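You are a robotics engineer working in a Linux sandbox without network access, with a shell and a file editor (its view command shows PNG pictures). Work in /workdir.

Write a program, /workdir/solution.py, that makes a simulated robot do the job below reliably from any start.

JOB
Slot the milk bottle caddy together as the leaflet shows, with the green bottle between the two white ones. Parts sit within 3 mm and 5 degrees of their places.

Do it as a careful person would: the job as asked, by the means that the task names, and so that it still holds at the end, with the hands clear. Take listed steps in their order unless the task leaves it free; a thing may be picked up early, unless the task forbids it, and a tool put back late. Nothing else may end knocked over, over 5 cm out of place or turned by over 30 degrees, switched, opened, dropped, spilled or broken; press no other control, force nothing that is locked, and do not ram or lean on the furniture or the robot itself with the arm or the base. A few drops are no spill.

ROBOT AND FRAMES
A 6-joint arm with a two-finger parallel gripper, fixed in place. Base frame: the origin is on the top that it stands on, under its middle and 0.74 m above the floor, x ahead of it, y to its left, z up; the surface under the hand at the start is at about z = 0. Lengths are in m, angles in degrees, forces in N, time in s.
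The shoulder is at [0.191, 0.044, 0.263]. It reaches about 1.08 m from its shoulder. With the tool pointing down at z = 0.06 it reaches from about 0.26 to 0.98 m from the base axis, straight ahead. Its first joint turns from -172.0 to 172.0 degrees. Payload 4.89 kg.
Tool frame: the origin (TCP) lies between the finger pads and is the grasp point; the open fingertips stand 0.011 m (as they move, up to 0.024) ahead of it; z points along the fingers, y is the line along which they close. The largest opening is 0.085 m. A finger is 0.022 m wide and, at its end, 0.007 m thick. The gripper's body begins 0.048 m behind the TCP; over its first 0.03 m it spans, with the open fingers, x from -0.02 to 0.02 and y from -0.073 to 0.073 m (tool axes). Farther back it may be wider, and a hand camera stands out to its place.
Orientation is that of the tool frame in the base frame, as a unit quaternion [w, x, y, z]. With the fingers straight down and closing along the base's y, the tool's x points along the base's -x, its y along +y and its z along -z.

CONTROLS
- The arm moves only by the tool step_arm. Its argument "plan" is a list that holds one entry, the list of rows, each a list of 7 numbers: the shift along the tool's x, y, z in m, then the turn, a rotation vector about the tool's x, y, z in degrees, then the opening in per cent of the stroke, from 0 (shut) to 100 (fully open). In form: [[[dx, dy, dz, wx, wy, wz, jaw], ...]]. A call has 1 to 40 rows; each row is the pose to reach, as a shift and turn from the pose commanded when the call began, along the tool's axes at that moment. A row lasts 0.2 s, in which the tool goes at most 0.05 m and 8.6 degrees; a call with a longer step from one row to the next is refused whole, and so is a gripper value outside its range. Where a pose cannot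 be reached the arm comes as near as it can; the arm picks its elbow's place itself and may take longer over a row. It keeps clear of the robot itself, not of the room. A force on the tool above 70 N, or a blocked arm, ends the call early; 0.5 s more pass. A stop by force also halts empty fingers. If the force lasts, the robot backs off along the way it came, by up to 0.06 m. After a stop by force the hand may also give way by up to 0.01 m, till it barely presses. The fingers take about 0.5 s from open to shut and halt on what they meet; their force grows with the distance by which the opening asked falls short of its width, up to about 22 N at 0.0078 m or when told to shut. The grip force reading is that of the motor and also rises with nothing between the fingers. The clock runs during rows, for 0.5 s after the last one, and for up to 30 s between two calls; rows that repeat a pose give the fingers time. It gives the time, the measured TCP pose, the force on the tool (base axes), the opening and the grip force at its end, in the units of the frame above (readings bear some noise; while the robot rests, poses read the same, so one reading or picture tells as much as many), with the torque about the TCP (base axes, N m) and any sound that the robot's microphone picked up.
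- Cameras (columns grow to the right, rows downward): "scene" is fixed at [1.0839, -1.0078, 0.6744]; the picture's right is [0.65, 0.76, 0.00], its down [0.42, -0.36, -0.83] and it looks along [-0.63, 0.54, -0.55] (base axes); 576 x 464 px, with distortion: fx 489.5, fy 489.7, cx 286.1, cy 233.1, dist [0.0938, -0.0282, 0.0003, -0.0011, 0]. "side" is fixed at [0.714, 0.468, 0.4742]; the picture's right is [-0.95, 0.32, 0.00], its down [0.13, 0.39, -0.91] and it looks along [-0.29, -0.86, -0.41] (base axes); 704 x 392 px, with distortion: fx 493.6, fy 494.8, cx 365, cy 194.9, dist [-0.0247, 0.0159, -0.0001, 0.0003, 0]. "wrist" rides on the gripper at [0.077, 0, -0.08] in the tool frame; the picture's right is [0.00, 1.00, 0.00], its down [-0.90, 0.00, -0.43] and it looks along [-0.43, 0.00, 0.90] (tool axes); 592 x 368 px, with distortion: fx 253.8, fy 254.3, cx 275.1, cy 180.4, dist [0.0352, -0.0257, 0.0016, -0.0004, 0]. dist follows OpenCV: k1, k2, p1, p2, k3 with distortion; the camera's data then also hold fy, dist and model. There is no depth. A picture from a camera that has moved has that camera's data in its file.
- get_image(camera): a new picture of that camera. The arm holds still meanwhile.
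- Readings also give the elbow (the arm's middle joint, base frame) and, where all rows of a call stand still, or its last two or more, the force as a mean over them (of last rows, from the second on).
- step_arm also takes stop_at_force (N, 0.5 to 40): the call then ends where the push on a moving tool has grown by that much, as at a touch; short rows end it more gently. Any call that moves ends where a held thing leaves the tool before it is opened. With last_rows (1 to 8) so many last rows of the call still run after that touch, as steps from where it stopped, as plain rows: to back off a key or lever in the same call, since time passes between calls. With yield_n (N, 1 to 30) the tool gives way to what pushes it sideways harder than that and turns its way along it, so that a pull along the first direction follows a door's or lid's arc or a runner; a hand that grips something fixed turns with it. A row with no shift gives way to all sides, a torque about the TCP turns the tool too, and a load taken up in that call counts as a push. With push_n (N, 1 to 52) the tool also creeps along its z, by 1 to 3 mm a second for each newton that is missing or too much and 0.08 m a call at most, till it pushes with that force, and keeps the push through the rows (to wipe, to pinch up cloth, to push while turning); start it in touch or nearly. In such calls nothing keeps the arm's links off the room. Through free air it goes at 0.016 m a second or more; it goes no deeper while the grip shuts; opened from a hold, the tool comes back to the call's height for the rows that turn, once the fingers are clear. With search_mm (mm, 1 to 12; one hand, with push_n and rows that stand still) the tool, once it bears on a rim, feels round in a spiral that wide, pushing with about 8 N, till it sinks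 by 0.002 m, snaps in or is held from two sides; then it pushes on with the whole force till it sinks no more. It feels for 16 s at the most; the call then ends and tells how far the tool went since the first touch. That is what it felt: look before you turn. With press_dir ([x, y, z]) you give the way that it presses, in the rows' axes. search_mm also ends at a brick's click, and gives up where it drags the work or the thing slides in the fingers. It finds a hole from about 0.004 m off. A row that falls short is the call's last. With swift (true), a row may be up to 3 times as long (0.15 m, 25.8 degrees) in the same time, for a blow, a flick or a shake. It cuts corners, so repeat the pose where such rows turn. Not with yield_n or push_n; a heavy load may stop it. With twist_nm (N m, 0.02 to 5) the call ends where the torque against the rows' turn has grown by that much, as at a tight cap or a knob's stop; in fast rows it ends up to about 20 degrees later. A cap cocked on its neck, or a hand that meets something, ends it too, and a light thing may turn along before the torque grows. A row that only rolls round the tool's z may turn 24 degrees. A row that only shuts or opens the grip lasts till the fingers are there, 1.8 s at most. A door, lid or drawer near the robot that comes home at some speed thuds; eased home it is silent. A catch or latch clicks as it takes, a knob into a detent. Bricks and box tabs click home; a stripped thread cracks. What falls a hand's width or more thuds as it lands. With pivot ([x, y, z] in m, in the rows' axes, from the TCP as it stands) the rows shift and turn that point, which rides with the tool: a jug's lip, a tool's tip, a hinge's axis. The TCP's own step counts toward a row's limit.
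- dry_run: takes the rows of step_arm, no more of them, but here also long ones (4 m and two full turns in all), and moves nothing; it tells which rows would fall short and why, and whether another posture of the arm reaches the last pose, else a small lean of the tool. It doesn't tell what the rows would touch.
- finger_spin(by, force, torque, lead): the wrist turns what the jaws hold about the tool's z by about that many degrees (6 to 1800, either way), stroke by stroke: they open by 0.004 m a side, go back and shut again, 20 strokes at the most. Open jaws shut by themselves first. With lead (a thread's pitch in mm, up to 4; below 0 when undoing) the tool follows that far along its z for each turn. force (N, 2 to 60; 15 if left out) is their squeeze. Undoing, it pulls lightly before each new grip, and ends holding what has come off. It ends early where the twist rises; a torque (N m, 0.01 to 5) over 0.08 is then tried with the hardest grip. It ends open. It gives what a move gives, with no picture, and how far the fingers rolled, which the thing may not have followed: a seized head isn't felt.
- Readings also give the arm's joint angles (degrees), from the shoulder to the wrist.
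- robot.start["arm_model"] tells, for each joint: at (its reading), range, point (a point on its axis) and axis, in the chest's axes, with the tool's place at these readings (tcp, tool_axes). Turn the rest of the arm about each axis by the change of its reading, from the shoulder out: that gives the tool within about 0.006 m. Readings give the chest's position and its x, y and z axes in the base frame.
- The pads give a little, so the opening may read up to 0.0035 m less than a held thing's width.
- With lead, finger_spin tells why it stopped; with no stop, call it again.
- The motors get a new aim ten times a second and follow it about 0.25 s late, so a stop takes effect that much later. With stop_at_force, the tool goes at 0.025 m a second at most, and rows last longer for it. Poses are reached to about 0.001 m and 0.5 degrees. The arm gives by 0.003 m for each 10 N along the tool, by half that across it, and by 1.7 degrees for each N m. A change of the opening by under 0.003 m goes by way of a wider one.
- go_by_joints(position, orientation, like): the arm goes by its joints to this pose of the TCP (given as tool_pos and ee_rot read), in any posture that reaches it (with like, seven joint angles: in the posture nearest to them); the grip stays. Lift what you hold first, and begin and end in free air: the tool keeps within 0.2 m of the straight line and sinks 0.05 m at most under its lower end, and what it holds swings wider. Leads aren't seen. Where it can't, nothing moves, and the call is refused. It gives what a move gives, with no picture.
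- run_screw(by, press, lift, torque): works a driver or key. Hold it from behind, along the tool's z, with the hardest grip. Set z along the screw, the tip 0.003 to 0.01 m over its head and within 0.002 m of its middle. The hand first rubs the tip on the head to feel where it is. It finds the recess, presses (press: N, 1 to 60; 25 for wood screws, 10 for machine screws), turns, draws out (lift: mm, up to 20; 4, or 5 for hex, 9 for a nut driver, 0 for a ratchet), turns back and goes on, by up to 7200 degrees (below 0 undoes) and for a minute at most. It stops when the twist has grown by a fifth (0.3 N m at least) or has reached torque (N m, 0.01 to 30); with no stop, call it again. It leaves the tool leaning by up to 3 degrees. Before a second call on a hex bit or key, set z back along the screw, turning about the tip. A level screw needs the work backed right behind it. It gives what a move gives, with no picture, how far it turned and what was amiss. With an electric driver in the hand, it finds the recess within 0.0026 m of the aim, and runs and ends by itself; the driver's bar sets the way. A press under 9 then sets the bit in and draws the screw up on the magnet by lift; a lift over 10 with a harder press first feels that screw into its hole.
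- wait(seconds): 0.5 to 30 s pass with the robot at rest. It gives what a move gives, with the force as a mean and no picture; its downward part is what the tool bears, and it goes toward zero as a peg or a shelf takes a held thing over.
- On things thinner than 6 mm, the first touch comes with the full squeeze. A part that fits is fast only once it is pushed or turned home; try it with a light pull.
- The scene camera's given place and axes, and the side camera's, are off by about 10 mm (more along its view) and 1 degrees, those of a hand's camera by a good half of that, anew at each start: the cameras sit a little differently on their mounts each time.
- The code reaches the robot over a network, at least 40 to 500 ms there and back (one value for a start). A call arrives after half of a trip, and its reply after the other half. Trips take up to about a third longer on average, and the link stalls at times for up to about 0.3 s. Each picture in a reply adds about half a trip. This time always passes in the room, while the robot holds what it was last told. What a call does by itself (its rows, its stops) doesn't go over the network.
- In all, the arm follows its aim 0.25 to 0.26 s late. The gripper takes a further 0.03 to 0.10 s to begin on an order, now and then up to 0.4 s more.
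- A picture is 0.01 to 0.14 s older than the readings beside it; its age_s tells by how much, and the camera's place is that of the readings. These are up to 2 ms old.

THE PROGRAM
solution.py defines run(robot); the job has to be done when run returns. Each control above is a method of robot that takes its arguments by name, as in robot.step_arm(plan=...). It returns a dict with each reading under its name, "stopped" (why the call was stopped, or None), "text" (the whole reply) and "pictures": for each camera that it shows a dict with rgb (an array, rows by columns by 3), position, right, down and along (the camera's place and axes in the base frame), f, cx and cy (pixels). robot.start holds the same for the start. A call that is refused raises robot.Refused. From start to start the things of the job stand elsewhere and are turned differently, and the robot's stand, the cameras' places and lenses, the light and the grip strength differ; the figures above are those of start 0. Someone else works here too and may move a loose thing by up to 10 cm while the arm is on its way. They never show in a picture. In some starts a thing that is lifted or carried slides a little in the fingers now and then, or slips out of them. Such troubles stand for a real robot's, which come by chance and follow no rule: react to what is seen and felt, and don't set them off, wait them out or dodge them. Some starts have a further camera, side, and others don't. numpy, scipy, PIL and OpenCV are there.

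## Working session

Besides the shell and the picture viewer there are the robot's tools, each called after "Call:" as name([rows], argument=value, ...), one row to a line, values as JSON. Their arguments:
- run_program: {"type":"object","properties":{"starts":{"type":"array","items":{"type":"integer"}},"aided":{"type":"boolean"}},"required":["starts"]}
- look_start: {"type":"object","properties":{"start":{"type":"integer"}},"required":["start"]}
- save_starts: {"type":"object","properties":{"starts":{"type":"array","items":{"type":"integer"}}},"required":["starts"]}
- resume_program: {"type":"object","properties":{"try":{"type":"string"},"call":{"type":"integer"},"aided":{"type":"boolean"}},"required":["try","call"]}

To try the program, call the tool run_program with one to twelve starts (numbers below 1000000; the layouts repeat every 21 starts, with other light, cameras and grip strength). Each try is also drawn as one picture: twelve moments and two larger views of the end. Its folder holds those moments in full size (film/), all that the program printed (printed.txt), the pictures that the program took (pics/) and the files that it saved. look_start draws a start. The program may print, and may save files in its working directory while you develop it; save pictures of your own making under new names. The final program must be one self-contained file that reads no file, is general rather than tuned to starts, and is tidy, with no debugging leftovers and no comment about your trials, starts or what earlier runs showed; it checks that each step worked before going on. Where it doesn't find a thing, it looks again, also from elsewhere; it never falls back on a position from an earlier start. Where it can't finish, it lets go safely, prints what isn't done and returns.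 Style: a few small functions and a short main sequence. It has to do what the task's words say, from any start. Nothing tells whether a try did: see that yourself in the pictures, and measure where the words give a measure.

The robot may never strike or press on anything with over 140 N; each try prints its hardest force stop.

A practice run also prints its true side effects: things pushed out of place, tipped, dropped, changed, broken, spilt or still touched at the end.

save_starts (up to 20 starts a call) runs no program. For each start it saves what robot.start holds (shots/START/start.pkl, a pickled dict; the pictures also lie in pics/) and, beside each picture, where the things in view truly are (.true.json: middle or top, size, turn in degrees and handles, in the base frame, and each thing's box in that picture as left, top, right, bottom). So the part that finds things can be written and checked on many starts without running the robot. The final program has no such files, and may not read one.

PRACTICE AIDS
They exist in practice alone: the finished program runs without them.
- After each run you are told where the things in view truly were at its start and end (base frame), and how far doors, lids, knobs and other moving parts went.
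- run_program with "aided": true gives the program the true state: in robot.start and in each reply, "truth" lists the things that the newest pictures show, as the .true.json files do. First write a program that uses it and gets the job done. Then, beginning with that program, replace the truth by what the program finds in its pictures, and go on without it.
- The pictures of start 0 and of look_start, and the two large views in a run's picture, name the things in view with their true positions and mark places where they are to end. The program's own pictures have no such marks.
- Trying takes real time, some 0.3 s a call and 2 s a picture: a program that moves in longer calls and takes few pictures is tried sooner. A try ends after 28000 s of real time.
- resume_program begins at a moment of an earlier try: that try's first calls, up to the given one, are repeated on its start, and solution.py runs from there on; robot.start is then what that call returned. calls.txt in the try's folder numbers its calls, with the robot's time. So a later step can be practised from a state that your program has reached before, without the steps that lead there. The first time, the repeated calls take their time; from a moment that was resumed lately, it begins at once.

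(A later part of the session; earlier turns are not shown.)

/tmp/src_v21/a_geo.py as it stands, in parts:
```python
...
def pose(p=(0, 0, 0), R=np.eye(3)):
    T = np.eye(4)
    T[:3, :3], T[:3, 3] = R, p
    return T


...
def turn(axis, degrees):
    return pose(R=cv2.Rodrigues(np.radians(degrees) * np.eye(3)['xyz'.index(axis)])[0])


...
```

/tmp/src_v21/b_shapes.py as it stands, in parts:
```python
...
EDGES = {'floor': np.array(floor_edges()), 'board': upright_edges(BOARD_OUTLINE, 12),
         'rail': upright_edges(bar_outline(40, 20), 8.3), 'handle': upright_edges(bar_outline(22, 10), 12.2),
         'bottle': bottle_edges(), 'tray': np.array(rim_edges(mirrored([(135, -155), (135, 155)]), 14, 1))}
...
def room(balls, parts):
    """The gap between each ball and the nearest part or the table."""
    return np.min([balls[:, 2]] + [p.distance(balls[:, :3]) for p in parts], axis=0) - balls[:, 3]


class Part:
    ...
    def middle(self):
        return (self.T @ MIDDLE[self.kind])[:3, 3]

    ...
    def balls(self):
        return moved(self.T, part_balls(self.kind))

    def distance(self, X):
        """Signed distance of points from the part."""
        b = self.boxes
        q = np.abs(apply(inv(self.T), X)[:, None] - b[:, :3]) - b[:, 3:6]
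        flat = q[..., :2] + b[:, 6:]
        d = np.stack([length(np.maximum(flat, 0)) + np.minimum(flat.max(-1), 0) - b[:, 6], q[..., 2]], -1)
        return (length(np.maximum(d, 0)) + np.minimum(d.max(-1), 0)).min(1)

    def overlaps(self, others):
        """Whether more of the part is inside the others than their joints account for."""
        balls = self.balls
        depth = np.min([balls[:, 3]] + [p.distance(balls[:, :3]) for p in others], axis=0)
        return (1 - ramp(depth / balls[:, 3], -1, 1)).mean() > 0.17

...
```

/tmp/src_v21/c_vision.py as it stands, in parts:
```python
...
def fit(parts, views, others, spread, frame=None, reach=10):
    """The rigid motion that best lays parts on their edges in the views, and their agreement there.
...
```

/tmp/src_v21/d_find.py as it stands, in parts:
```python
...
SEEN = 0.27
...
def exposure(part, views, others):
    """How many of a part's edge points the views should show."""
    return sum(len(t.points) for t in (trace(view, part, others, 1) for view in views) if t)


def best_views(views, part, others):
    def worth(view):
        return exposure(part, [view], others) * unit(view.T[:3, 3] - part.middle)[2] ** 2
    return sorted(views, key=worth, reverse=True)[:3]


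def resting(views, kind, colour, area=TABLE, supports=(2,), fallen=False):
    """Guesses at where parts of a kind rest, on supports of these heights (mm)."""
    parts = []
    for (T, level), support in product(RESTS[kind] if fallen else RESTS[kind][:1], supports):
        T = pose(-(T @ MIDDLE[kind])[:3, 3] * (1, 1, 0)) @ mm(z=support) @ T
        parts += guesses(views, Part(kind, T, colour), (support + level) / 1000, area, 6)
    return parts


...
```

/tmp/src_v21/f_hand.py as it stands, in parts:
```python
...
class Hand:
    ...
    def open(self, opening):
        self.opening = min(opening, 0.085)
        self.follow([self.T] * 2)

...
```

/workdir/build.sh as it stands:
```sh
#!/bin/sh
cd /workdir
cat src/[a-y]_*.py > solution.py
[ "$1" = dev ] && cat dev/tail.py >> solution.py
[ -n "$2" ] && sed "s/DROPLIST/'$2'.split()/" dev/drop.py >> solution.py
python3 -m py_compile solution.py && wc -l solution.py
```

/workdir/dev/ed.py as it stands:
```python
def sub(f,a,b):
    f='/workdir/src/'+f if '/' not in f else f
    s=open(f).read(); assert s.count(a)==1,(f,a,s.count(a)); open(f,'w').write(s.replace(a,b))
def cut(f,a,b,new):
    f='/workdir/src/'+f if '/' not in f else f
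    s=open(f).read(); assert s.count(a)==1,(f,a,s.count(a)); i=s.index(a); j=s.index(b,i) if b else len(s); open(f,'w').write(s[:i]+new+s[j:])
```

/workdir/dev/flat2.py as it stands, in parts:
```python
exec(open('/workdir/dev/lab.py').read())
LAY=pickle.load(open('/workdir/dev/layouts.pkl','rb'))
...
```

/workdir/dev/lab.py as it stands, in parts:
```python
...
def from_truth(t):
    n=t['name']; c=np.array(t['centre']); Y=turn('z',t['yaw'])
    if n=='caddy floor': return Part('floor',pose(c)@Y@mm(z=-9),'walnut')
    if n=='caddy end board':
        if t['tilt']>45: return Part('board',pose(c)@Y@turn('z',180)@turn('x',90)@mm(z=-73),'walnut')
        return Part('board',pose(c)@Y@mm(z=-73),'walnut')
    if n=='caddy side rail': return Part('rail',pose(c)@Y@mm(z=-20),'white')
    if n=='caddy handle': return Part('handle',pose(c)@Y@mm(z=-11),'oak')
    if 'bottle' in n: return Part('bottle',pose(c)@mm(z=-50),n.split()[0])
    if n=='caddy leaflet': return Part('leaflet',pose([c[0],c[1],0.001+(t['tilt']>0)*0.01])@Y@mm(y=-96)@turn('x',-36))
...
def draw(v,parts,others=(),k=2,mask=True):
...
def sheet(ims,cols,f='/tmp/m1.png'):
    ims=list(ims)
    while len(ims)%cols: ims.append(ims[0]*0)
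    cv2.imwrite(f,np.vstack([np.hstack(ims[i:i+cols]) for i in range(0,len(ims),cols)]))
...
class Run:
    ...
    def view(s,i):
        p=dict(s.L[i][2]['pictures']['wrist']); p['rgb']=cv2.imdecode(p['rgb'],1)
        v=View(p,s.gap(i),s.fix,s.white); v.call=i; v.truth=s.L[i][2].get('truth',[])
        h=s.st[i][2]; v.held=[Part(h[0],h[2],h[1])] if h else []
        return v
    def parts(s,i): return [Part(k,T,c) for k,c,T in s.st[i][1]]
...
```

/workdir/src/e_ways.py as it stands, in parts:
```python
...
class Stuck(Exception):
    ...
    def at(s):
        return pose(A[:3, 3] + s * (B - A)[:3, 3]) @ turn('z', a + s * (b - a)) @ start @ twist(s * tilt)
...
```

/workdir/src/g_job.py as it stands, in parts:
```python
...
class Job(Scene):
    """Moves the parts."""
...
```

View /workdir/runs/032_start20/film.png

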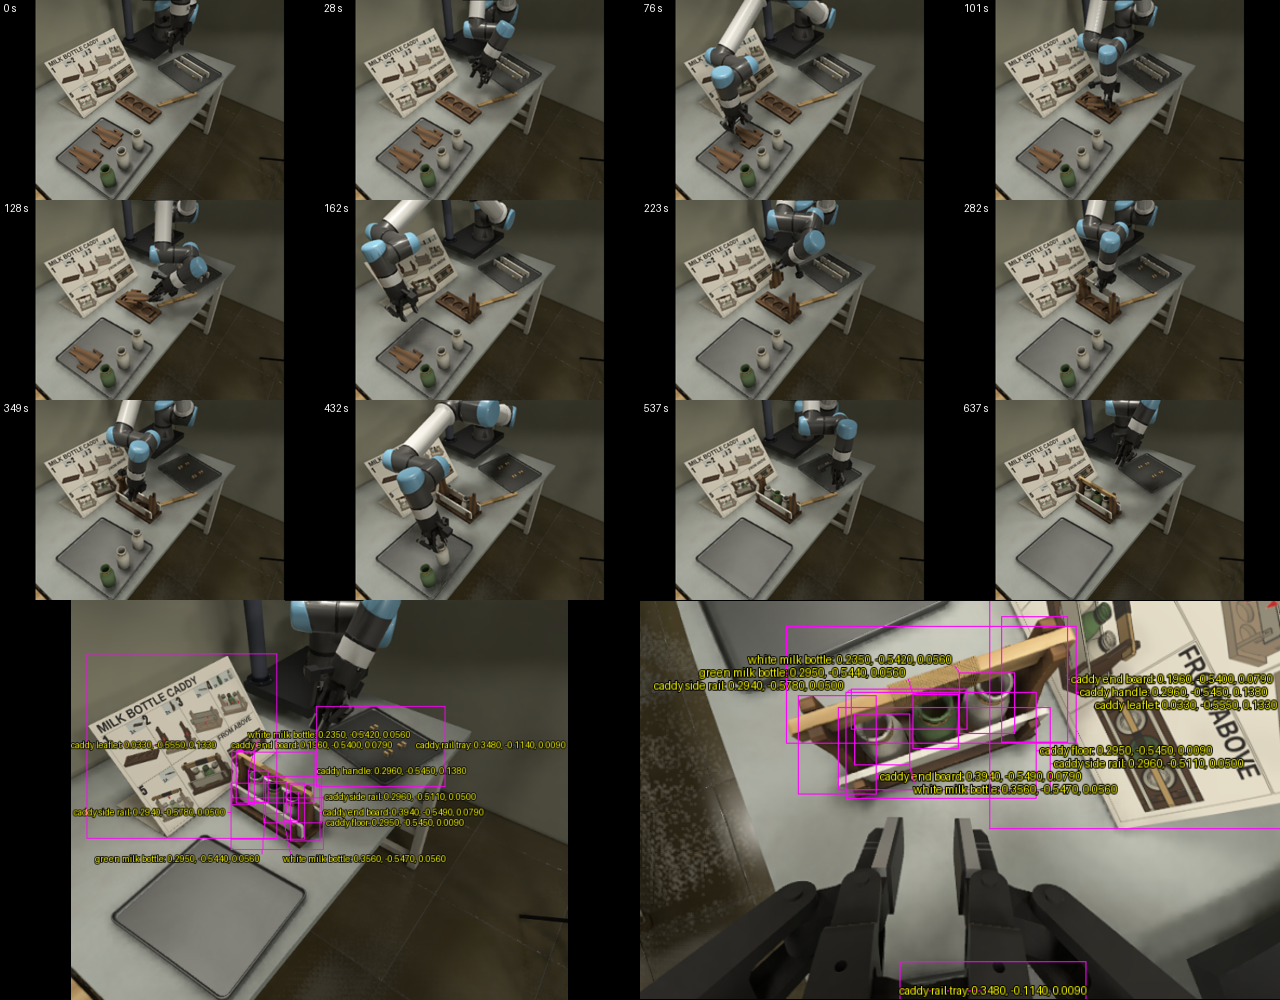

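```bash
cd /workdir; ls runs/*/fits.pkl | wc -l; cat > dev/hand_rest.py <<'EOF'
exec(open('/workdir/dev/lab.py').read())
for run in sys.argv[1:]:
  try:
    A=Run(run); ids=[i for i in sorted(A.st)][:12]; V=[A.view(i) for i in ids]
    k=min(k for k in A.st if len(A.st[k][1])>10); ps=[p for p in A.parts(k) if p.kind not in('handle','blocks','tray')]
    tr=[t for v in V for t in v.truth if t['name']=='caddy handle']
    J=Job.__new__(Job); J.leaflets=[p for p in ps if p.kind=='leaflet']
    G=list(filter(J.off_leaflet,resting(V,'handle','oak',fallen=True)))
    G+=[p.at(pose(p.middle)@turn('z',180)@pose(-p.middle)@p.T) for p in G if p.lying]
    R=[]
    for n,part in enumerate(G):
        near=best_views(V,part,ps); m,s=fit([part],near,ps,(4,4,3,1,1,2))
        if s>SEEN and not part.overlaps([p for p in ps if p.kind in EDGES]): R.append((s*exposure(part,near,ps)**.5,s,'flat' if part.lying else 'up',n,part.at(m@part.T).middle))
    R.sort(key=lambda r:-r[0])
    print(run,tr[0]['centre'][2] if tr else '?',' | '.join(f"{r[2]}{r[3]} {r[0]:.1f} {r[1]:.2f} z{r[4][2]*1000:.0f}" for r in R[:4]),flush=True)
  except Exception as e: print(run,repr(e))
EOF
R=$(ls -d runs/0{27,28,29,32}_*/ | xargs -n1 basename); echo $R | wc -w; (OMP_NUM_THREADS=1 python3 dev/hand_rest.py $(echo $R | tr ' ' '\n' | awk 'NR%2==0') > /tmp/a.txt &  OMP_NUM_THREADS=1 python3 dev/hand_rest.py $(echo $R | tr ' ' '\n' | awk 'NR%2==1') > /tmp/b.txt; wait); cat /tmp/a.txt /tmp/b.txt
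```

```text
91
18
027_start15 0.016 up0 14.2 0.57 z15 | flat10 8.8 0.42 z5 | flat9 8.8 0.41 z5 | flat15 8.3 0.39 z5
027_start50 0.015 up0 14.2 0.56 z14 | flat9 9.5 0.48 z7 | flat15 8.7 0.43 z7 | flat8 8.1 0.33 z17
027_start98 0.015 up0 15.7 0.68 z15 | flat9 9.1 0.45 z6 | flat15 8.5 0.42 z6 | flat11 8.4 0.45 z6
028_start102 0.015 up0 19.1 0.77 z15 | flat9 9.9 0.48 z5 | flat15 9.4 0.45 z5 | flat11 8.7 0.47 z5
028_start30 0.015 up0 14.7 0.62 z15 | flat10 7.7 0.35 z4 | flat9 7.6 0.34 z5 | flat8 7.3 0.31 z17
028_start59 0.015 up0 18.5 0.74 z15 | flat10 9.3 0.47 z7 | flat9 9.1 0.44 z7 | flat15 8.7 0.41 z7
028_start96 0.011 up0 16.9 0.71 z10 | flat14 8.3 0.35 z13 | flat8 7.5 0.31 z6
029_start105 0.015 up0 16.5 0.65 z15 | flat9 9.1 0.42 z5 | flat10 9.1 0.42 z5 | flat15 8.5 0.38 z5
032_start20 0.006 flat6 14.5 0.57 z6 | flat12 12.9 0.51 z6 | flat14 11.6 0.47 z6 | flat8 11.5 0.46 z6
027_start100 0.015 up0 17.5 0.70 z15 | flat10 9.5 0.45 z7 | flat8 9.5 0.38 z15 | flat14 9.4 0.38 z12
027_start43 0.015 up0 14.8 0.62 z15 | flat10 8.7 0.41 z6 | flat9 8.7 0.40 z6 | flat15 8.1 0.37 z6
027_start59 0.015 up0 18.6 0.74 z15 | flat10 9.4 0.46 z7 | flat11 9.4 0.47 z7 | flat9 9.2 0.44 z7
028_start101 0.015 up0 17.5 0.70 z15 | flat10 9.4 0.46 z5 | flat9 9.1 0.45 z4 | flat15 8.5 0.41 z5
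028_start103 0.015 up0 11.9 0.54 z15 | flat8 6.9 0.33 z19 | flat14 6.1 0.30 z19 | up5 5.8 0.35 z15
028_start43 0.015 up0 14.9 0.63 z15 | flat11 8.8 0.43 z6 | flat10 8.8 0.41 z6 | flat9 8.6 0.40 z6
028_start95 0.015 up0 18.2 0.72 z15 | flat9 9.9 0.48 z6 | flat15 9.3 0.45 z6 | flat11 8.8 0.47 z7
029_start0 0.015 up0 17.8 0.71 z14 | flat11 8.6 0.40 z5 | flat10 8.5 0.40 z5 | flat17 8.0 0.37 z5
029_start42 0.015 up0 16.9 0.67 z14 | flat11 8.7 0.40 z6 | flat10 8.6 0.39 z6 | flat9 8.0 0.32 z18
```

```bash
cd /workdir; cat > /tmp/e1.py <<'EOF'
exec(open('dev/ed.py').read())
sub('d_find.py',"""area, 6)
    return parts
""","""area, 6)
    return parts + [p.at(pose(p.middle) @ turn('z', 180) @ pose(-p.middle) @ p.T) for p in parts if fallen and p.lying]
""")
EOF
python3 /tmp/e1.py; ./build.sh dev "rail rail handle"; awk 'length>120' src/*.py
```

```text
1511 solution.py
```

Call:
run_program(starts=[14,16,8,12,19,3], aided=true)

```text
start 14: the program ran to its end; ended at 1915 s after 981 calls; force stops 0; side effects: none; picture: runs/033_start14/film.png
truly, at the start (base frame, m): caddy floor middle [0.409, -0.453, 0.009], turned -132.0 degrees; caddy end board middle [0.36, -0.841, 0.01], turned 103.0 degrees; caddy side rail middle [0.383, -0.146, 0.024], turned 179.0 degrees; caddy end board middle [0.332, -0.716, 0.01], turned 103.0 degrees; caddy side rail middle [0.384, -0.086, 0.024], turned 179.0 degrees; caddy handle middle [0.415, -0.113, 0.015], turned -179.0 degrees; white milk bottle middle [0.488, -0.649, 0.054], turned 165.0 degrees; green milk bottle middle [0.517, -0.827, 0.054], turned -167.0 degrees; white milk bottle middle [0.48, -0.761, 0.054], turned 129.0 degrees; caddy leaflet middle [0.082, -0.444, 0.133], turned 91.0 degrees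; caddy board tray middle [0.405, -0.765, 0.007], turned 103.0 degrees; caddy rail tray middle [0.383, -0.126, 0.009], turned 89.0 degrees
truly, at the end (base frame, m): caddy floor middle [0.425, -0.462, 0.009], turned -128.0 degrees; caddy end board middle [0.37, -0.362, 0.02], turned -139.0 degrees; caddy side rail middle [0.432, -0.478, 0.022], turned -121.0 degrees; caddy end board middle [0.31, -0.478, 0.021], turned 76.0 degrees; caddy side rail middle [0.271, -0.379, 0.004], turned 64.0 degrees; caddy handle middle [0.41, -0.309, 0.017], turned 163.0 degrees; white milk bottle middle [0.551, -0.84, 0.054], turned -141.0 degrees; green milk bottle middle [0.503, -0.811, 0.054], turned -169.0 degrees; white milk bottle middle [0.429, -0.677, 0.054], turned 55.0 degrees; caddy board tray middle [0.406, -0.765, 0.007], turned 103.0 degrees
Trying again: the rail slipped out of the fingers.
Trying again: the rail slipped out of the fingers.
Trying again: the rail is not seen where it was put.
Trying again: the camera cannot be brought into place.
Trying again: the rail is not where it was.
Trying again: the rail had to be drawn into the open.
Trying again: the rail is not seen where it was put.
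STUCK the caddy was not found
Trying again: the bottle does not go in.
STUCK the caddy was not found
Trying again: the bottle does not go in.
STUCK the caddy was not found
Trying again: the caddy is not where it was.
STUCK the caddy was not found
Trying again: the handle slipped out of the fingers.
STUCK the caddy was not found
Not finished: not seen in its seat: walnut board, walnut board, white rail. Parts not put in: white rail, white bottle, white bottle, green bottle, oak handle
calls 982 t 1915 cpu 536

start 16: the program ran to its end; ended at 1104 s after 527 calls; force stops 0; side effects: none; picture: runs/033_start16/film.png
truly, at the start (base frame, m): caddy floor middle [0.45, -0.505, 0.009], turned -161.0 degrees; caddy end board middle [0.354, -0.81, 0.01], turned 89.0 degrees; caddy side rail middle [0.382, -0.146, 0.024], turned -172.0 degrees; caddy end board middle [0.355, -0.682, 0.01], turned 89.0 degrees; caddy side rail middle [0.373, -0.087, 0.024], turned -172.0 degrees; caddy handle middle [0.397, -0.241, 0.015], turned 7.0 degrees; white milk bottle middle [0.498, -0.656, 0.054], turned 3.0 degrees; green milk bottle middle [0.509, -0.833, 0.054], turned 179.0 degrees; white milk bottle middle [0.51, -0.748, 0.054], turned 179.0 degrees; caddy leaflet middle [0.051, -0.48, 0.133], turned 82.0 degrees
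truly, at the end (base frame, m): caddy floor middle [0.449, -0.505, 0.009], turned -160.0 degrees; caddy end board middle [0.542, -0.472, 0.079], turned -70.0 degrees; caddy side rail middle [0.46, -0.537, 0.05], turned -160.0 degrees; caddy end board middle [0.356, -0.539, 0.079], turned 110.0 degrees; caddy side rail middle [0.438, -0.474, 0.05], turned -160.0 degrees; caddy handle middle [0.45, -0.506, 0.138], turned 20.0 degrees; white milk bottle middle [0.392, -0.525, 0.056], turned 22.0 degrees; green milk bottle middle [0.448, -0.505, 0.056], turned -162.0 degrees; white milk bottle middle [0.505, -0.485, 0.056], turned -176.0 degrees; caddy board tray middle [0.415, -0.747, 0.007], turned 89.0 degrees
Trying again: stopped in row 11: the held thing left the tool; the commanded pose is now the measured one.
Trying again: the board slipped out of the fingers.
Trying again: stopped in row 10: the held thing left the tool; the commanded pose is now the measured one.
Trying again: the rail slipped out of the fingers.
Trying again: the rail slipped out of the fingers.
Trying again: stopped in row 8: the held thing left the tool; the commanded pose is now the measured one.
Trying again: the handle slipped out of the fingers.
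The caddy is together.
calls 528 t 1103 cpu 227

start 8: the program ran to its end; ended at 1882 s after 1035 calls; force stops 1, the hardest at 89 N; side effects: none; picture: runs/033_start8/film.png
truly, at the start (base frame, m): caddy floor middle [0.265, -0.415, 0.009], turned -88.0 degrees; caddy end board middle [0.281, -0.832, 0.01], turned 90.0 degrees; caddy side rail middle [0.376, -0.09, 0.024], turned 178.0 degrees; caddy end board middle [0.281, -0.704, 0.01], turned 90.0 degrees; caddy side rail middle [0.379, -0.03, 0.024], turned 178.0 degrees; caddy handle middle [0.4, 0.034, 0.015], turned 179.0 degrees; white milk bottle middle [0.382, -0.569, 0.05], turned -127.0 degrees; green milk bottle middle [0.451, -0.774, 0.054], turned 124.0 degrees; white milk bottle middle [0.454, -0.662, 0.054], turned 16.0 degrees; caddy leaflet middle [0.028, -0.5, 0.133], turned 102.0 degrees; caddy board tray middle [0.342, -0.768, 0.007], turned 90.0 degrees
truly, at the end (base frame, m): caddy floor middle [0.274, -0.414, 0.009], turned -84.0 degrees; caddy end board middle [0.165, -0.456, 0.046], turned -55.0 degrees; caddy side rail middle [0.098, -0.362, 0.024], turned -85.0 degrees; caddy end board middle [0.155, -0.252, 0.042], turned -11.0 degrees; caddy side rail middle [0.161, -0.379, 0.004], turned -92.0 degrees; caddy handle middle [0.347, -0.269, 0.006], turned 159.0 degrees; white milk bottle middle [0.28, -0.474, 0.056], turned -136.0 degrees; green milk bottle middle [0.274, -0.414, 0.056], turned 145.0 degrees; white milk bottle middle [0.268, -0.355, 0.056], turned -54.0 degrees; caddy rail tray middle [0.377, -0.07, 0.009], turned 88.0 degrees; caddy leaflet middle [0.015, -0.503, 0.133], turned 102.0 degrees
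Trying again: the rail slipped out of the fingers.
Trying again: the rail is not where it was.
Trying again: the rail is not seen where it was put.
Trying again: the rail is not where it was.
Trying again: the rail is not where it was.
Trying again: the rail is not where it was.
Trying again: the rail had to be drawn into the open.
Trying again: the fingers did not get round the rail.
STUCK the white rail did not go into its seat
Trying again: the rail slipped out of the fingers.
Trying again: the rail does not go in.
Trying again: the rail does not go in.
Trying again: the rail is not seen where it was put.
Trying again: stopped in row 4: the force on the tool passed its limit at 89 N (the readings are from after the stop); the commanded pose is now the measured one.
Trying again: the fingers did not get round the rail.
Trying again: the fingers did not get round the rail.
Trying again: the rail had to be drawn into the open.
STUCK the white rail did not go into its seat
Trying again: the handle slipped out of the fingers.
STUCK the caddy was not found
Not finished: not seen in its seat: walnut board, walnut board. Parts not put in: white bottle, green bottle, oak handle
calls 1036 t 1882 cpu 493

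start 12: the program ran to its end; ended at 2488 s after 1265 calls; force stops 0; side effects: none; picture: runs/033_start12/film.png
truly, at the start (base frame, m): caddy floor middle [0.29, -0.42, 0.009], turned 70.0 degrees; caddy end board middle [0.28, -0.853, 0.01], turned 83.0 degrees; caddy side rail middle [0.324, -0.103, 0.024], turned 166.0 degrees; caddy end board middle [0.296, -0.726, 0.01], turned 83.0 degrees; caddy side rail middle [0.339, -0.045, 0.024], turned 166.0 degrees; caddy handle middle [0.468, -0.425, 0.011], turned -114.0 degrees; white milk bottle middle [0.464, -0.711, 0.054], turned -84.0 degrees; green milk bottle middle [0.415, -0.891, 0.054], turned 79.0 degrees; white milk bottle middle [0.443, -0.809, 0.054], turned 173.0 degrees; caddy leaflet middle [-0.005, -0.427, 0.133], turned 79.0 degrees; caddy board tray middle [0.349, -0.797, 0.007], turned 83.0 degrees
truly, at the end (base frame, m): caddy floor middle [0.307, -0.437, 0.009], turned 62.0 degrees; caddy end board middle [0.298, -0.263, 0.02], turned 143.0 degrees; caddy side rail middle [0.236, -0.261, 0.013], turned 56.0 degrees; caddy end board middle [0.138, -0.499, 0.006], turned 25.0 degrees; caddy side rail middle [0.279, -0.42, 0.038], turned -118.0 degrees; caddy handle middle [0.316, -0.43, 0.112], turned 69.0 degrees; white milk bottle middle [0.279, -0.49, 0.056], turned -25.0 degrees; green milk bottle middle [0.307, -0.437, 0.056], turned 69.0 degrees; white milk bottle middle [0.337, -0.384, 0.056], turned -154.0 degrees
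Trying again: stopped in row 4: the held thing left the tool; the commanded pose is now the measured one.
Trying again: the rail slipped out of the fingers.
Trying again: the rail is not seen where it was put.
Trying again: the fingers did not get round the rail.
Trying again: the fingers did not get round the rail.
Trying again: the fingers did not get round the rail.
Trying again: the fingers did not get round the rail.
Trying again: the rail had to be drawn into the open.
Trying again: the fingers did not get round the rail.
STUCK the white rail did not go into its seat
Trying again: the caddy is not where it was.
STUCK the white rail did not go into its seat
Trying again: the bottle is not where it was.
Trying again: the handle slipped out of the fingers.
Trying again: the handle is not seen where it was put.
Trying again: the handle is not where it was.
Trying again: the handle is not where it was.
Trying again: the handle is not where it was.
Trying again: the handle is not where it was.
STUCK the caddy was not found
Not finished: not seen in its seat: walnut board, walnut board. Parts not put in: white bottle, green bottle, oak handle
calls 1266 t 2488 cpu 679

start 19: the program ran to its end; ended at 2199 s after 1214 calls; force stops 2, the hardest at 95 N; side effects: none; picture: runs/033_start19/film.png
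truly, at the start (base frame, m): caddy floor middle [0.345, -0.371, 0.009], turned 30.0 degrees; caddy end board middle [0.305, -0.894, 0.01], turned 93.0 degrees; caddy side rail middle [0.338, -0.105, 0.024], turned -180.0 degrees; caddy end board middle [0.298, -0.767, 0.01], turned 93.0 degrees; caddy side rail middle [0.338, -0.045, 0.024], turned -180.0 degrees; caddy handle middle [0.322, -0.079, 0.015], turned -1.0 degrees; white milk bottle middle [0.373, -0.556, 0.05], turned -13.0 degrees; green milk bottle middle [0.462, -0.907, 0.054], turned -177.0 degrees; white milk bottle middle [0.445, -0.753, 0.054], turned -116.0 degrees; caddy rail tray middle [0.338, -0.085, 0.009], turned 90.0 degrees
truly, at the end (base frame, m): caddy floor middle [0.348, -0.393, 0.009], turned 27.0 degrees; caddy end board middle [0.378, -0.198, 0.018], turned 45.0 degrees; caddy side rail middle [0.218, -0.194, 0.017], turned -145.0 degrees; caddy end board middle [0.182, -0.31, 0.041], turned -53.0 degrees; caddy side rail middle [0.316, -0.334, 0.004], turned 27.0 degrees; caddy handle middle [0.349, -0.393, 0.117], turned 27.0 degrees; white milk bottle middle [0.296, -0.42, 0.056], turned 17.0 degrees; green milk bottle middle [0.348, -0.393, 0.056], turned 180.0 degrees; white milk bottle middle [0.403, -0.366, 0.056], turned -119.0 degrees; caddy leaflet middle [0.075, -0.578, 0.133], turned 91.0 degrees
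Trying again: stopped in row 1: the held thing left the tool; the commanded pose is now the measured one.
Trying again: the rail slipped out of the fingers.
Trying again: the rail is not seen where it was put.
Trying again: the rail is not where it was.
Trying again: the rail is not where it was.
Trying again: the rail had to be drawn into the open.
Trying again: the rail had to be drawn into the open.
STUCK the hand cannot get at the white rail
Trying again: the rail slipped out of the fingers.
Trying again: stopped in row 8: the held thing left the tool; the commanded pose is now the measured one.
Trying again: the caddy is not where it was.
Trying again: stopped in row 6: the force on the tool passed its limit at 88 N (the readings are from after the stop); the commanded pose is now the measured one.
Trying again: stopped in row 8: the force on the tool passed its limit at 95 N (the readings are from after the stop); the commanded pose is now the measured one.
Trying again: the rail is not seen where it was put.
Trying again: the rail is not where it was.
Trying again: the fingers did not get round the rail.
STUCK the white rail did not go into its seat
Trying again: stopped in row 4: the held thing left the tool; the commanded pose is now the measured one.
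Trying again: the handle slipped out of the fingers.
STUCK the oak handle did not go into its seat
Not finished: not seen in its seat: walnut board, walnut board. Parts not put in: white bottle, green bottle, oak handle
calls 1215 t 2199 cpu 538

start 3: the program ran to its end; ended at 1692 s after 847 calls; force stops 0; side effects: none; picture: runs/033_start3/film.png
truly, at the start (base frame, m): caddy floor middle [0.317, -0.443, 0.009], turned 29.0 degrees; caddy end board middle [0.344, -0.87, 0.01], turned 86.0 degrees; caddy side rail middle [0.418, -0.155, 0.024], turned -174.0 degrees; caddy end board middle [0.352, -0.742, 0.01], turned 86.0 degrees; caddy side rail middle [0.412, -0.095, 0.024], turned -174.0 degrees; caddy handle middle [0.406, -0.041, 0.015], turned -161.0 degrees; white milk bottle middle [0.495, -0.557, 0.05], turned -122.0 degrees; green milk bottle middle [0.498, -0.902, 0.054], turned 176.0 degrees; white milk bottle middle [0.505, -0.72, 0.054], turned 42.0 degrees; caddy rail tray middle [0.416, -0.135, 0.009], turned 96.0 degrees
truly, at the end (base frame, m): caddy floor middle [0.296, -0.425, 0.018], turned -44.0 degrees; caddy end board middle [0.417, -0.379, 0.041], turned 78.0 degrees; caddy side rail middle [0.332, -0.304, 0.016], turned 170.0 degrees; caddy end board middle [0.205, -0.361, 0.006], turned -95.0 degrees; caddy side rail middle [0.388, -0.262, 0.018], turned 170.0 degrees; caddy handle middle [0.339, -0.404, 0.036], turned -130.0 degrees; white milk bottle middle [0.493, -0.556, 0.05], turned -122.0 degrees; green milk bottle middle [0.494, -0.971, 0.033], turned 167.0 degrees; white milk bottle middle [0.505, -0.72, 0.054], turned 42.0 degrees; caddy board tray middle [0.409, -0.81, 0.007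], turned 86.0 degrees; caddy leaflet middle [0.051, -0.502, 0.133], turned 98.0 degrees
Trying again: the rail slipped out of the fingers.
Trying again: the rail had to be drawn into the open.
Trying again: the rail does not go in.
Trying again: the fingers did not get round the rail.
Trying again: the rail is not where it was.
Trying again: the fingers did not get round the rail.
STUCK the hand cannot get at the white rail
Trying again: the rail slipped out of the fingers.
Trying again: the rail is not where it was.
STUCK the caddy was not found
Trying again: the caddy is not where it was.
STUCK the caddy was not found
Trying again: the caddy is not where it was.
STUCK the caddy was not found
Trying again: the caddy is not where it was.
STUCK the caddy was not found
Trying again: the handle slipped out of the fingers.
STUCK the caddy was not found
Not finished: not seen in its seat: walnut board, walnut board. Parts not put in: white rail, white rail, white bottle, white bottle, green bottle, oak handle
calls 848 t 1692 cpu 529
```

```bash
cd /workdir; for s in 14 12 19; do echo "=== $s"; awk '/DROPPED/{f=1} f' runs/033_start$s/trace.txt | grep -v "settle\|^\S* \S* let_go" | head -48 | tail -42 | cut -c1-170; done
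```

```text
=== 14
[176 308] pick ==== white rail
[181 331] refit -> 0.47 d[0.7 0.2 0.4] r0.1 rail err [2.  0.4 0.3] yaw 0.4 tilt 0.3/0
[186 339] feel left [-0.7  0.6 -0.5] r [0.  0.1 0. ] gap 0.0239
[188 340] refit_held -> 0.32 d[ 0.2  0.1 -0. ] r0.1 rail err [2.2 0.7 0.4] yaw 0.1 tilt 0.4/0 n 1
[194 353] refit_held -> 0.35 d[-0.1  0.1  1.3] r0.1 rail err [1.1 1.5 1.3] yaw 0.2 tilt 0.1/0 n 1
[194 353] refit_caddy -> 0.54 d[0.2 0.1 0.1] r0.2 floor err [1.1 0.7 0. ] yaw 0.1 tilt 0.0/0
[196 355] refit_held -> 0.40 d[-0.   0.   0.7] r0.0 rail err [1.3 1.1 2.4] yaw 0.3 tilt 0.1/0 n 1
[196 355] refit_caddy -> 0.53 d[-0.1  0.2  0. ] r0.0 floor err [1.  0.9 0. ] yaw 0.1 tilt 0.0/0
[202 367] feel left [ 0.7 -0.1  9.4] r [ 0.1  0.  -0.1] gap 0.0081
[207 372] refit_caddy -> 0.53 d[-0.4  0.2  0.1] r0.1 floor err [0.6 0.1 0.1] yaw -0.0 tilt 0.0/0
[207 372] refit -> 0.56 d[ 0.3 -0.6 -0.2] r0.5 rail err [ 1.8  1.1 -0.1] yaw 0.0 tilt 0.5/0
[207 372] plan -> rail cost 1.50 g[1] stage False
[207 372] plan -> rail cost 1.50 g[1] stage False
[207 372] pick ==== white rail
[212 382] refit -> 0.54 d[0.5 0.2 0.3] r0.2 rail err [1.5 0.5 0.1] yaw 0.3 tilt 0.3/0
[216 388] feel left [-1.8 -1.2  0.4] r [0.  0.1 0. ] gap 0.0241
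[218 390] refit_held -> 0.43 d[ 0.1  0.1 -0. ] r0.0 rail err [ 1.5  0.8 -0.3] yaw 0.1 tilt 0.6/0 n 1
[223 399] DROPPED rail
[231 413] refit_caddy -> 0.50 d[-0.1 -0.3  0.1] r0.2 floor err [0.5 0.8 0.1] yaw 0.2 tilt 0.0/0
[231 413] find_caddy -> floor err [0.5 0.8 0.1] yaw 0.2 tilt 0.0/0
[231 413] search white rail
[237 432] search -> rail err [1.3 0.3 0.2] yaw -0.3 tilt 90.4/90
[237 432] plan -> rail cost 5.30 g[40] stage True
[237 432] pick ==== white rail
[243 458] refit -> 0.44 d[-0.3  0.1  0.3] r0.5 rail err [1.1 0.4 0.5] yaw -0.3 tilt 90.1/90
[246 463] feel left [-0.3  1.   0.4] r [-0.1  0.2 -0.1] gap 0.0565
[248 465] refit_held -> 0.42 d[-0.1  0.  -0. ] r0.2 rail err [0.9 0.7 0.3] yaw 0.4 tilt 90.2/90 n 1
[254 481] refit_held -> 0.29 d[ 0.2 -0.2  0.2] r0.2 rail err [1.7 0.4 0.4] yaw 0.0 tilt 32.0/32 n 1
[254 481] refit_caddy -> 0.56 d[ 0.3 -0.4 -0.1] r0.2 floor err [0.8 0.4 0. ] yaw -0.0 tilt 0.0/0
[256 484] refit_held -> 0.38 d[-0. -0.  0.] r0.0 rail err [ 1.8 -0.3  0.4] yaw -0.0 tilt 32.0/32 n 1
[256 484] refit_caddy -> 0.48 d[-0.  -0.2  0. ] r0.0 floor err [0.7 0.2 0. ] yaw -0.0 tilt 0.0/0
[263 493] feel left [1.1 0.1 3.7] r [-0.1  0.4 -0.1] gap 0.04
[268 498] refit_caddy -> 0.55 d[-0.   0.4  0.1] r0.0 floor err [0.7 0.6 0.1] yaw -0.0 tilt 0.0/0
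[268 498] refit -> 0.23 d[ 1.6 -1.5 -5.4] r3.4 rail err [-1.2  3.8  7.4] yaw -0.0 tilt 32.0/20
[277 519] refit_caddy -> 0.45 d[-0.1  0.   0.1] r0.1 floor err [0.6 0.7 0.1] yaw 0.1 tilt 0.0/0
[277 519] find_caddy -> floor err [0.6 0.7 0.1] yaw 0.1 tilt 0.0/0
[277 519] search white rail
[283 538] search -> rail err [-206.7   35.8 -127.3] yaw 42.5 tilt 43.2/20
[283 538] plan -> rail cost 1.96 g[0] stage False
[283 538] pick ==== white rail
[287 565] pick raised NoWay('the camera cannot be brought into place')
[295 581] refit_caddy -> 0.24 d[-1.2  0.3  0.2] r0.8 floor err [-17.4   9.7   0.1] yaw -4.9 tilt 0.0/0
=== 12
[192 342] pick ==== white rail
[197 366] refit -> 0.58 d[ 0.3 -0.1  0.4] r0.2 rail err [-0.2  0.2 -0.2] yaw -0.1 tilt 110.8/111
[201 372] feel left [ 0.1 -0.5  0.3] r [0. 0. 0.] gap 0.056
[203 374] refit_held -> 0.46 d[-0.4  0.5  0.3] r0.0 rail err [-0.5  0.3 -0.2] yaw -0.2 tilt 110.6/111 n 1
[209 388] refit_held -> 0.29 d[ 0.7 -0.3  0.5] r0.1 rail err [ 0.4 -0.7  0.1] yaw 0.2 tilt 32.2/32 n 1
[209 388] refit_caddy -> 0.63 d[0.2 0.1 0.2] r0.1 floor err [-0.6 -0.4  0.2] yaw 0.5 tilt 0.0/0
[211 390] refit_held -> 0.33 d[ 0.2 -0.1  0.1] r0.1 rail err [ 0.7 -1.3  0.1] yaw 0.3 tilt 31.9/32 n 1
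[211 390] refit_caddy -> 0.61 d[ 0.1 -0.3 -0. ] r0.1 floor err [-0.6 -0.7  0.2] yaw 0.4 tilt 0.0/0
[217 398] feel left [ 0.5 -1.1  3.1] r [-0.1  0.2  0.1] gap 0.0398
[222 403] refit_caddy -> 0.64 d[0.1 0.2 0.1] r0.0 floor err [-0.4 -0.5  0.3] yaw 0.4 tilt 0.0/0
[222 403] refit -> 0.18 d[ 2.1 -1.2 -5.9] r4.0 rail err [-9.7  2.9  7.6] yaw 0.4 tilt 32.0/0
[231 422] refit_caddy -> 0.57 d[-1.  -0.3  0.1] r0.4 floor err [-0.9 -0.4  0.1] yaw 0.4 tilt 0.0/0
[231 422] find_caddy -> floor err [-0.9 -0.4  0.1] yaw 0.4 tilt 0.0/0
[231 422] search white rail
[237 441] search -> rail err [-187.6   71.  -124. ] yaw 9.9 tilt 140.5/0
[237 441] plan -> rail cost 6.76 g[36] stage True
[237 441] pick ==== white rail
[243 464] refit -> 0.30 d[-2.4  2.   0. ] r2.9 rail err [-108. -108.   18.] yaw 24.6 tilt 140.6/89
[251 474] feel left [ 0.6 -0.3  1.6] r [-0.4 -0.2  0. ] gap 0.0555
[252 475] pick raised Trouble('the fingers did not get round the rail')
[261 490] refit_caddy -> 0.35 d[-0.1 -0.1  0.2] r0.0 floor err [-1.  -0.4  0.3] yaw 0.4 tilt 0.0/0
[261 490] find_caddy -> floor err [-1.  -0.4  0.3] yaw 0.4 tilt 0.0/0
[261 490] search white rail
[273 580] search -> rail err [-0.1 -0.5  0.3] yaw -0.1 tilt 88.3/89
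[273 580] plan -> rail cost 6.64 g[64] stage True
[273 580] pick ==== white rail
[278 595] refit -> 0.38 d[ 0.5  0.2 -0.5] r0.2 rail err [ 0.4 -0.3 -0.2] yaw -0.2 tilt 88.3/89
[280 599] feel left [ 0.3 -0.9 12.8] r [-0.1 -0.1 -0. ] gap 0.0561
[280 599] pick raised Trouble('the fingers did not get round the rail')
[289 617] refit_caddy -> 0.35 d[0.4 0.1 0. ] r0.0 floor err [-0.6 -0.4  0.4] yaw 0.4 tilt 0.0/0
[289 617] find_caddy -> floor err [-0.6 -0.4  0.4] yaw 0.4 tilt 0.0/0
[289 617] search white rail
[296 637] search -> rail err [-0.5 -0.1 -0.5] yaw 0.3 tilt 87.7/89
[296 637] plan -> rail cost 6.73 g[78] stage True
[296 637] pick ==== white rail
[301 654] refit -> 0.35 d[-0.1 -0.2  0.2] r0.1 rail err [-0.6 -0.3 -0.3] yaw 0.3 tilt 87.8/89
[305 659] feel left [ 0.5 -1.2  9.4] r [-0.  -0.2 -0.1] gap 0.0561
[305 659] pick raised Trouble('the fingers did not get round the rail')
[314 672] refit_caddy -> 0.33 d[-0.6 -0.4  0.3] r0.4 floor err [-0.7 -0.4  0.3] yaw 0.4 tilt 0.0/0
[314 672] find_caddy -> floor err [-0.7 -0.4  0.3] yaw 0.4 tilt 0.0/0
[314 672] search white rail
[320 691] search -> rail err [-0.2 -0.4  0.1] yaw -0.2 tilt 87.4/89
=== 19
[193 334] pick ==== white rail
[198 357] refit -> 0.50 d[ 0.   0.4 -0.9] r0.5 rail err [-0.6  0.5 -0.5] yaw 0.1 tilt 114.3/114
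[201 362] feel left [-0.1 -0.5  0.9] r [-0.  -0.   0.1] gap 0.0554
[203 364] refit_held -> 0.42 d[0.  0.3 0.2] r0.1 rail err [-0.8 -0.  -0.1] yaw 0.0 tilt 114.2/115 n 1
[209 382] refit_held -> 0.43 d[ 0.5 -0.4  0.3] r0.2 rail err [-0.2 -0.5  0.2] yaw 0.3 tilt 32.0/33 n 1
[209 382] refit_caddy -> 0.62 d[ 0.2  0.1 -0.1] r0.0 floor err [-1.1  0.   0. ] yaw 0.4 tilt 0.0/0
[211 384] refit_held -> 0.46 d[0.1 0.  0.1] r0.1 rail err [-0.4 -0.1 -0.2] yaw 0.3 tilt 32.0/32 n 1
[211 384] refit_caddy -> 0.62 d[ 0.  -0.1  0. ] r0.0 floor err [-1.  -0.1  0. ] yaw 0.4 tilt 0.0/0
[221 394] feel left [ 0.8 -1.   3.3] r [ 0.2 -0.1  0. ] gap 0.0401
[226 399] refit_caddy -> 0.66 d[-0.1 -0.1  0.2] r0.0 floor err [-1.1 -0.2  0.2] yaw 0.4 tilt 0.0/0
[226 399] refit -> 0.14 d[ 0.8 -3.2 -4.6] r4.4 rail err [-6.1  9.   7.5] yaw 0.4 tilt 32.0/0
[235 423] refit_caddy -> 0.51 d[-0.2 -0.1 -0.3] r0.1 floor err [-1.3 -0.3 -0.1] yaw 0.4 tilt 0.0/0
[235 423] find_caddy -> floor err [-1.3 -0.3 -0.1] yaw 0.4 tilt 0.0/0
[235 423] search white rail
[258 474] search -> rail err [-154.9 -235.5 -111.6] yaw 61.2 tilt 10.7/0
[258 474] plan -> rail cost 1.87 g[15] stage False
[258 474] pick ==== white rail
[263 508] refit -> 0.27 d[-4.6 -0.9  0.8] r0.9 rail err [-154.9 -235.5 -111.6] yaw 61.2 tilt 10.7/0
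[263 508] pick raised Trouble('the rail is not where it was')
[272 525] refit_caddy -> 0.46 d[0.1 0.  0.1] r0.4 floor err [-1.2 -0.2  0.1] yaw 0.4 tilt 0.0/0
[272 525] find_caddy -> floor err [-1.2 -0.2  0.1] yaw 0.4 tilt 0.0/0
[272 525] search white rail
[278 545] search -> rail err [-156.7 -241.8 -116.9] yaw 61.1 tilt 12.4/20
[278 545] plan -> rail cost 2.34 g[71] stage False
[278 545] pick ==== white rail
[283 557] refit -> 0.32 d[-0.3  0.8 -2.4] r0.9 rail err [-156.9 -240.9 -119.3] yaw 61.5 tilt 13.2/20
[283 557] pick raised Trouble('the rail is not where it was')
[291 573] refit_caddy -> 0.46 d[-0.2  0.1 -0.2] r0.4 floor err [-1.4 -0.1 -0.2] yaw 0.4 tilt 0.0/0
[291 573] find_caddy -> floor err [-1.4 -0.1 -0.2] yaw 0.4 tilt 0.0/0
[291 573] search white rail
[297 593] search -> rail err [-161.8 -251.3 -122.7] yaw 60.7 tilt 5.1/20
[297 593] plan -> rail cost inf g[0] stage False
[297 593] drag white rail [ 172.2 -622.3   33.3]
[301 606] refit -> 0.43 d[ 1.  -1.4 -0.1] r2.6 rail err [-160.8 -252.7 -122.8] yaw 60.8 tilt 7.7/20
[304 615] feel left [ 0.1  1.  -0.7] r [ 0.1  0.1 -0. ] gap 0.0003
[306 620] drag -> [ 218.2 -623.7   33.2]
[314 634] refit_caddy -> 0.48 d[ 0.2 -0.   0.1] r0.3 floor err [-0.2 -0.2  0.1] yaw 0.3 tilt 0.0/0
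[314 634] find_caddy -> floor err [-0.2 -0.2  0.1] yaw 0.3 tilt 0.0/0
[314 634] search white rail
[320 653] search -> rail err [-159.2 -279.5  -74.8] yaw 60.7 tilt 6.7/141
[320 653] plan -> rail cost inf g[0] stage False
[320 653] drag white rail [ 170.8 -624.5   12.2]
```

```bash
cd /workdir; cat > /tmp/fp.py <<'EOF'
exec(open('/workdir/dev/lab.py').read())
ims=[]
for run,call in (('033_start14',283),('033_start12',237),('033_start19',258),('033_start19',297)):
    A=Run(run); k=min(i for i in A.st if i>call); ps=A.parts(k); leaf=[p for p in ps if p.kind=='leaflet'][0]
    r=min((p for p in ps if p.kind=='rail'),key=lambda p:leaf.distance(p.middle[None])[0])
    F=[f for f in A.fits if f[0]==call and f[1][0][0]=='rail']; f=min(F,key=lambda f:abs(f[7]@f[1][0][2]-r.T).max())
    g=leaf.distance(r.balls[:,:3]); g0=leaf.distance(Part('rail',f[1][0][2]).balls[:,:3])
    print(run,f[2],'score',f[8],'gaps',np.percentile(g,(0,20,50,100))*1000,'guess',np.percentile(g0,(0,20,50))*1000,'low',room(r.balls,[]).min()*1000, 'top scores',sorted(round(x[8],2) for x in F)[-5:])
    ims+=[draw(A.view(f[2][0]),[r,leaf],[p for p in ps if p is not r],k=1)]
sheet(ims,2)
EOF
OMP_NUM_THREADS=1 python3 /tmp/fp.py
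```

```text
033_start14 [279, 283, 281] score 0.3647668613202792 gaps [ 3.08  6.14 20.24 37.4 ] guess [ 7.34 16.29 28.18] low 10.968179241053903 top scores [np.float64(0.32), np.float64(0.34), np.float64(0.36), np.float64(0.53), np.float64(0.54)]
033_start12 [233, 235, 237] score 0.33182730100002594 gaps [ 1.91  4.77  7.06 12.2 ] guess [12.55 14.98 18.24] low 13.212896895636463 top scores [np.float64(0.24), np.float64(0.31), np.float64(0.33), np.float64(0.33), np.float64(0.34)]
033_start19 [248, 244, 252] score 0.33361128273053436 gaps [13.22 16.53 25.62 38.02] guess [18.41 20.27 27.52] low 22.483449181900447 top scores [np.float64(0.33), np.float64(0.33), np.float64(0.34), np.float64(0.63), np.float64(0.63)]
033_start19 [297, 295, 293] score 0.36065125486478833 gaps [ 2.16  2.28 11.42 20.67] guess [10.55 12.41 19.66] low 13.288731871713615 top scores [np.float64(0.01), np.float64(0.23), np.float64(0.34), np.float64(0.35), np.float64(0.36)]
```

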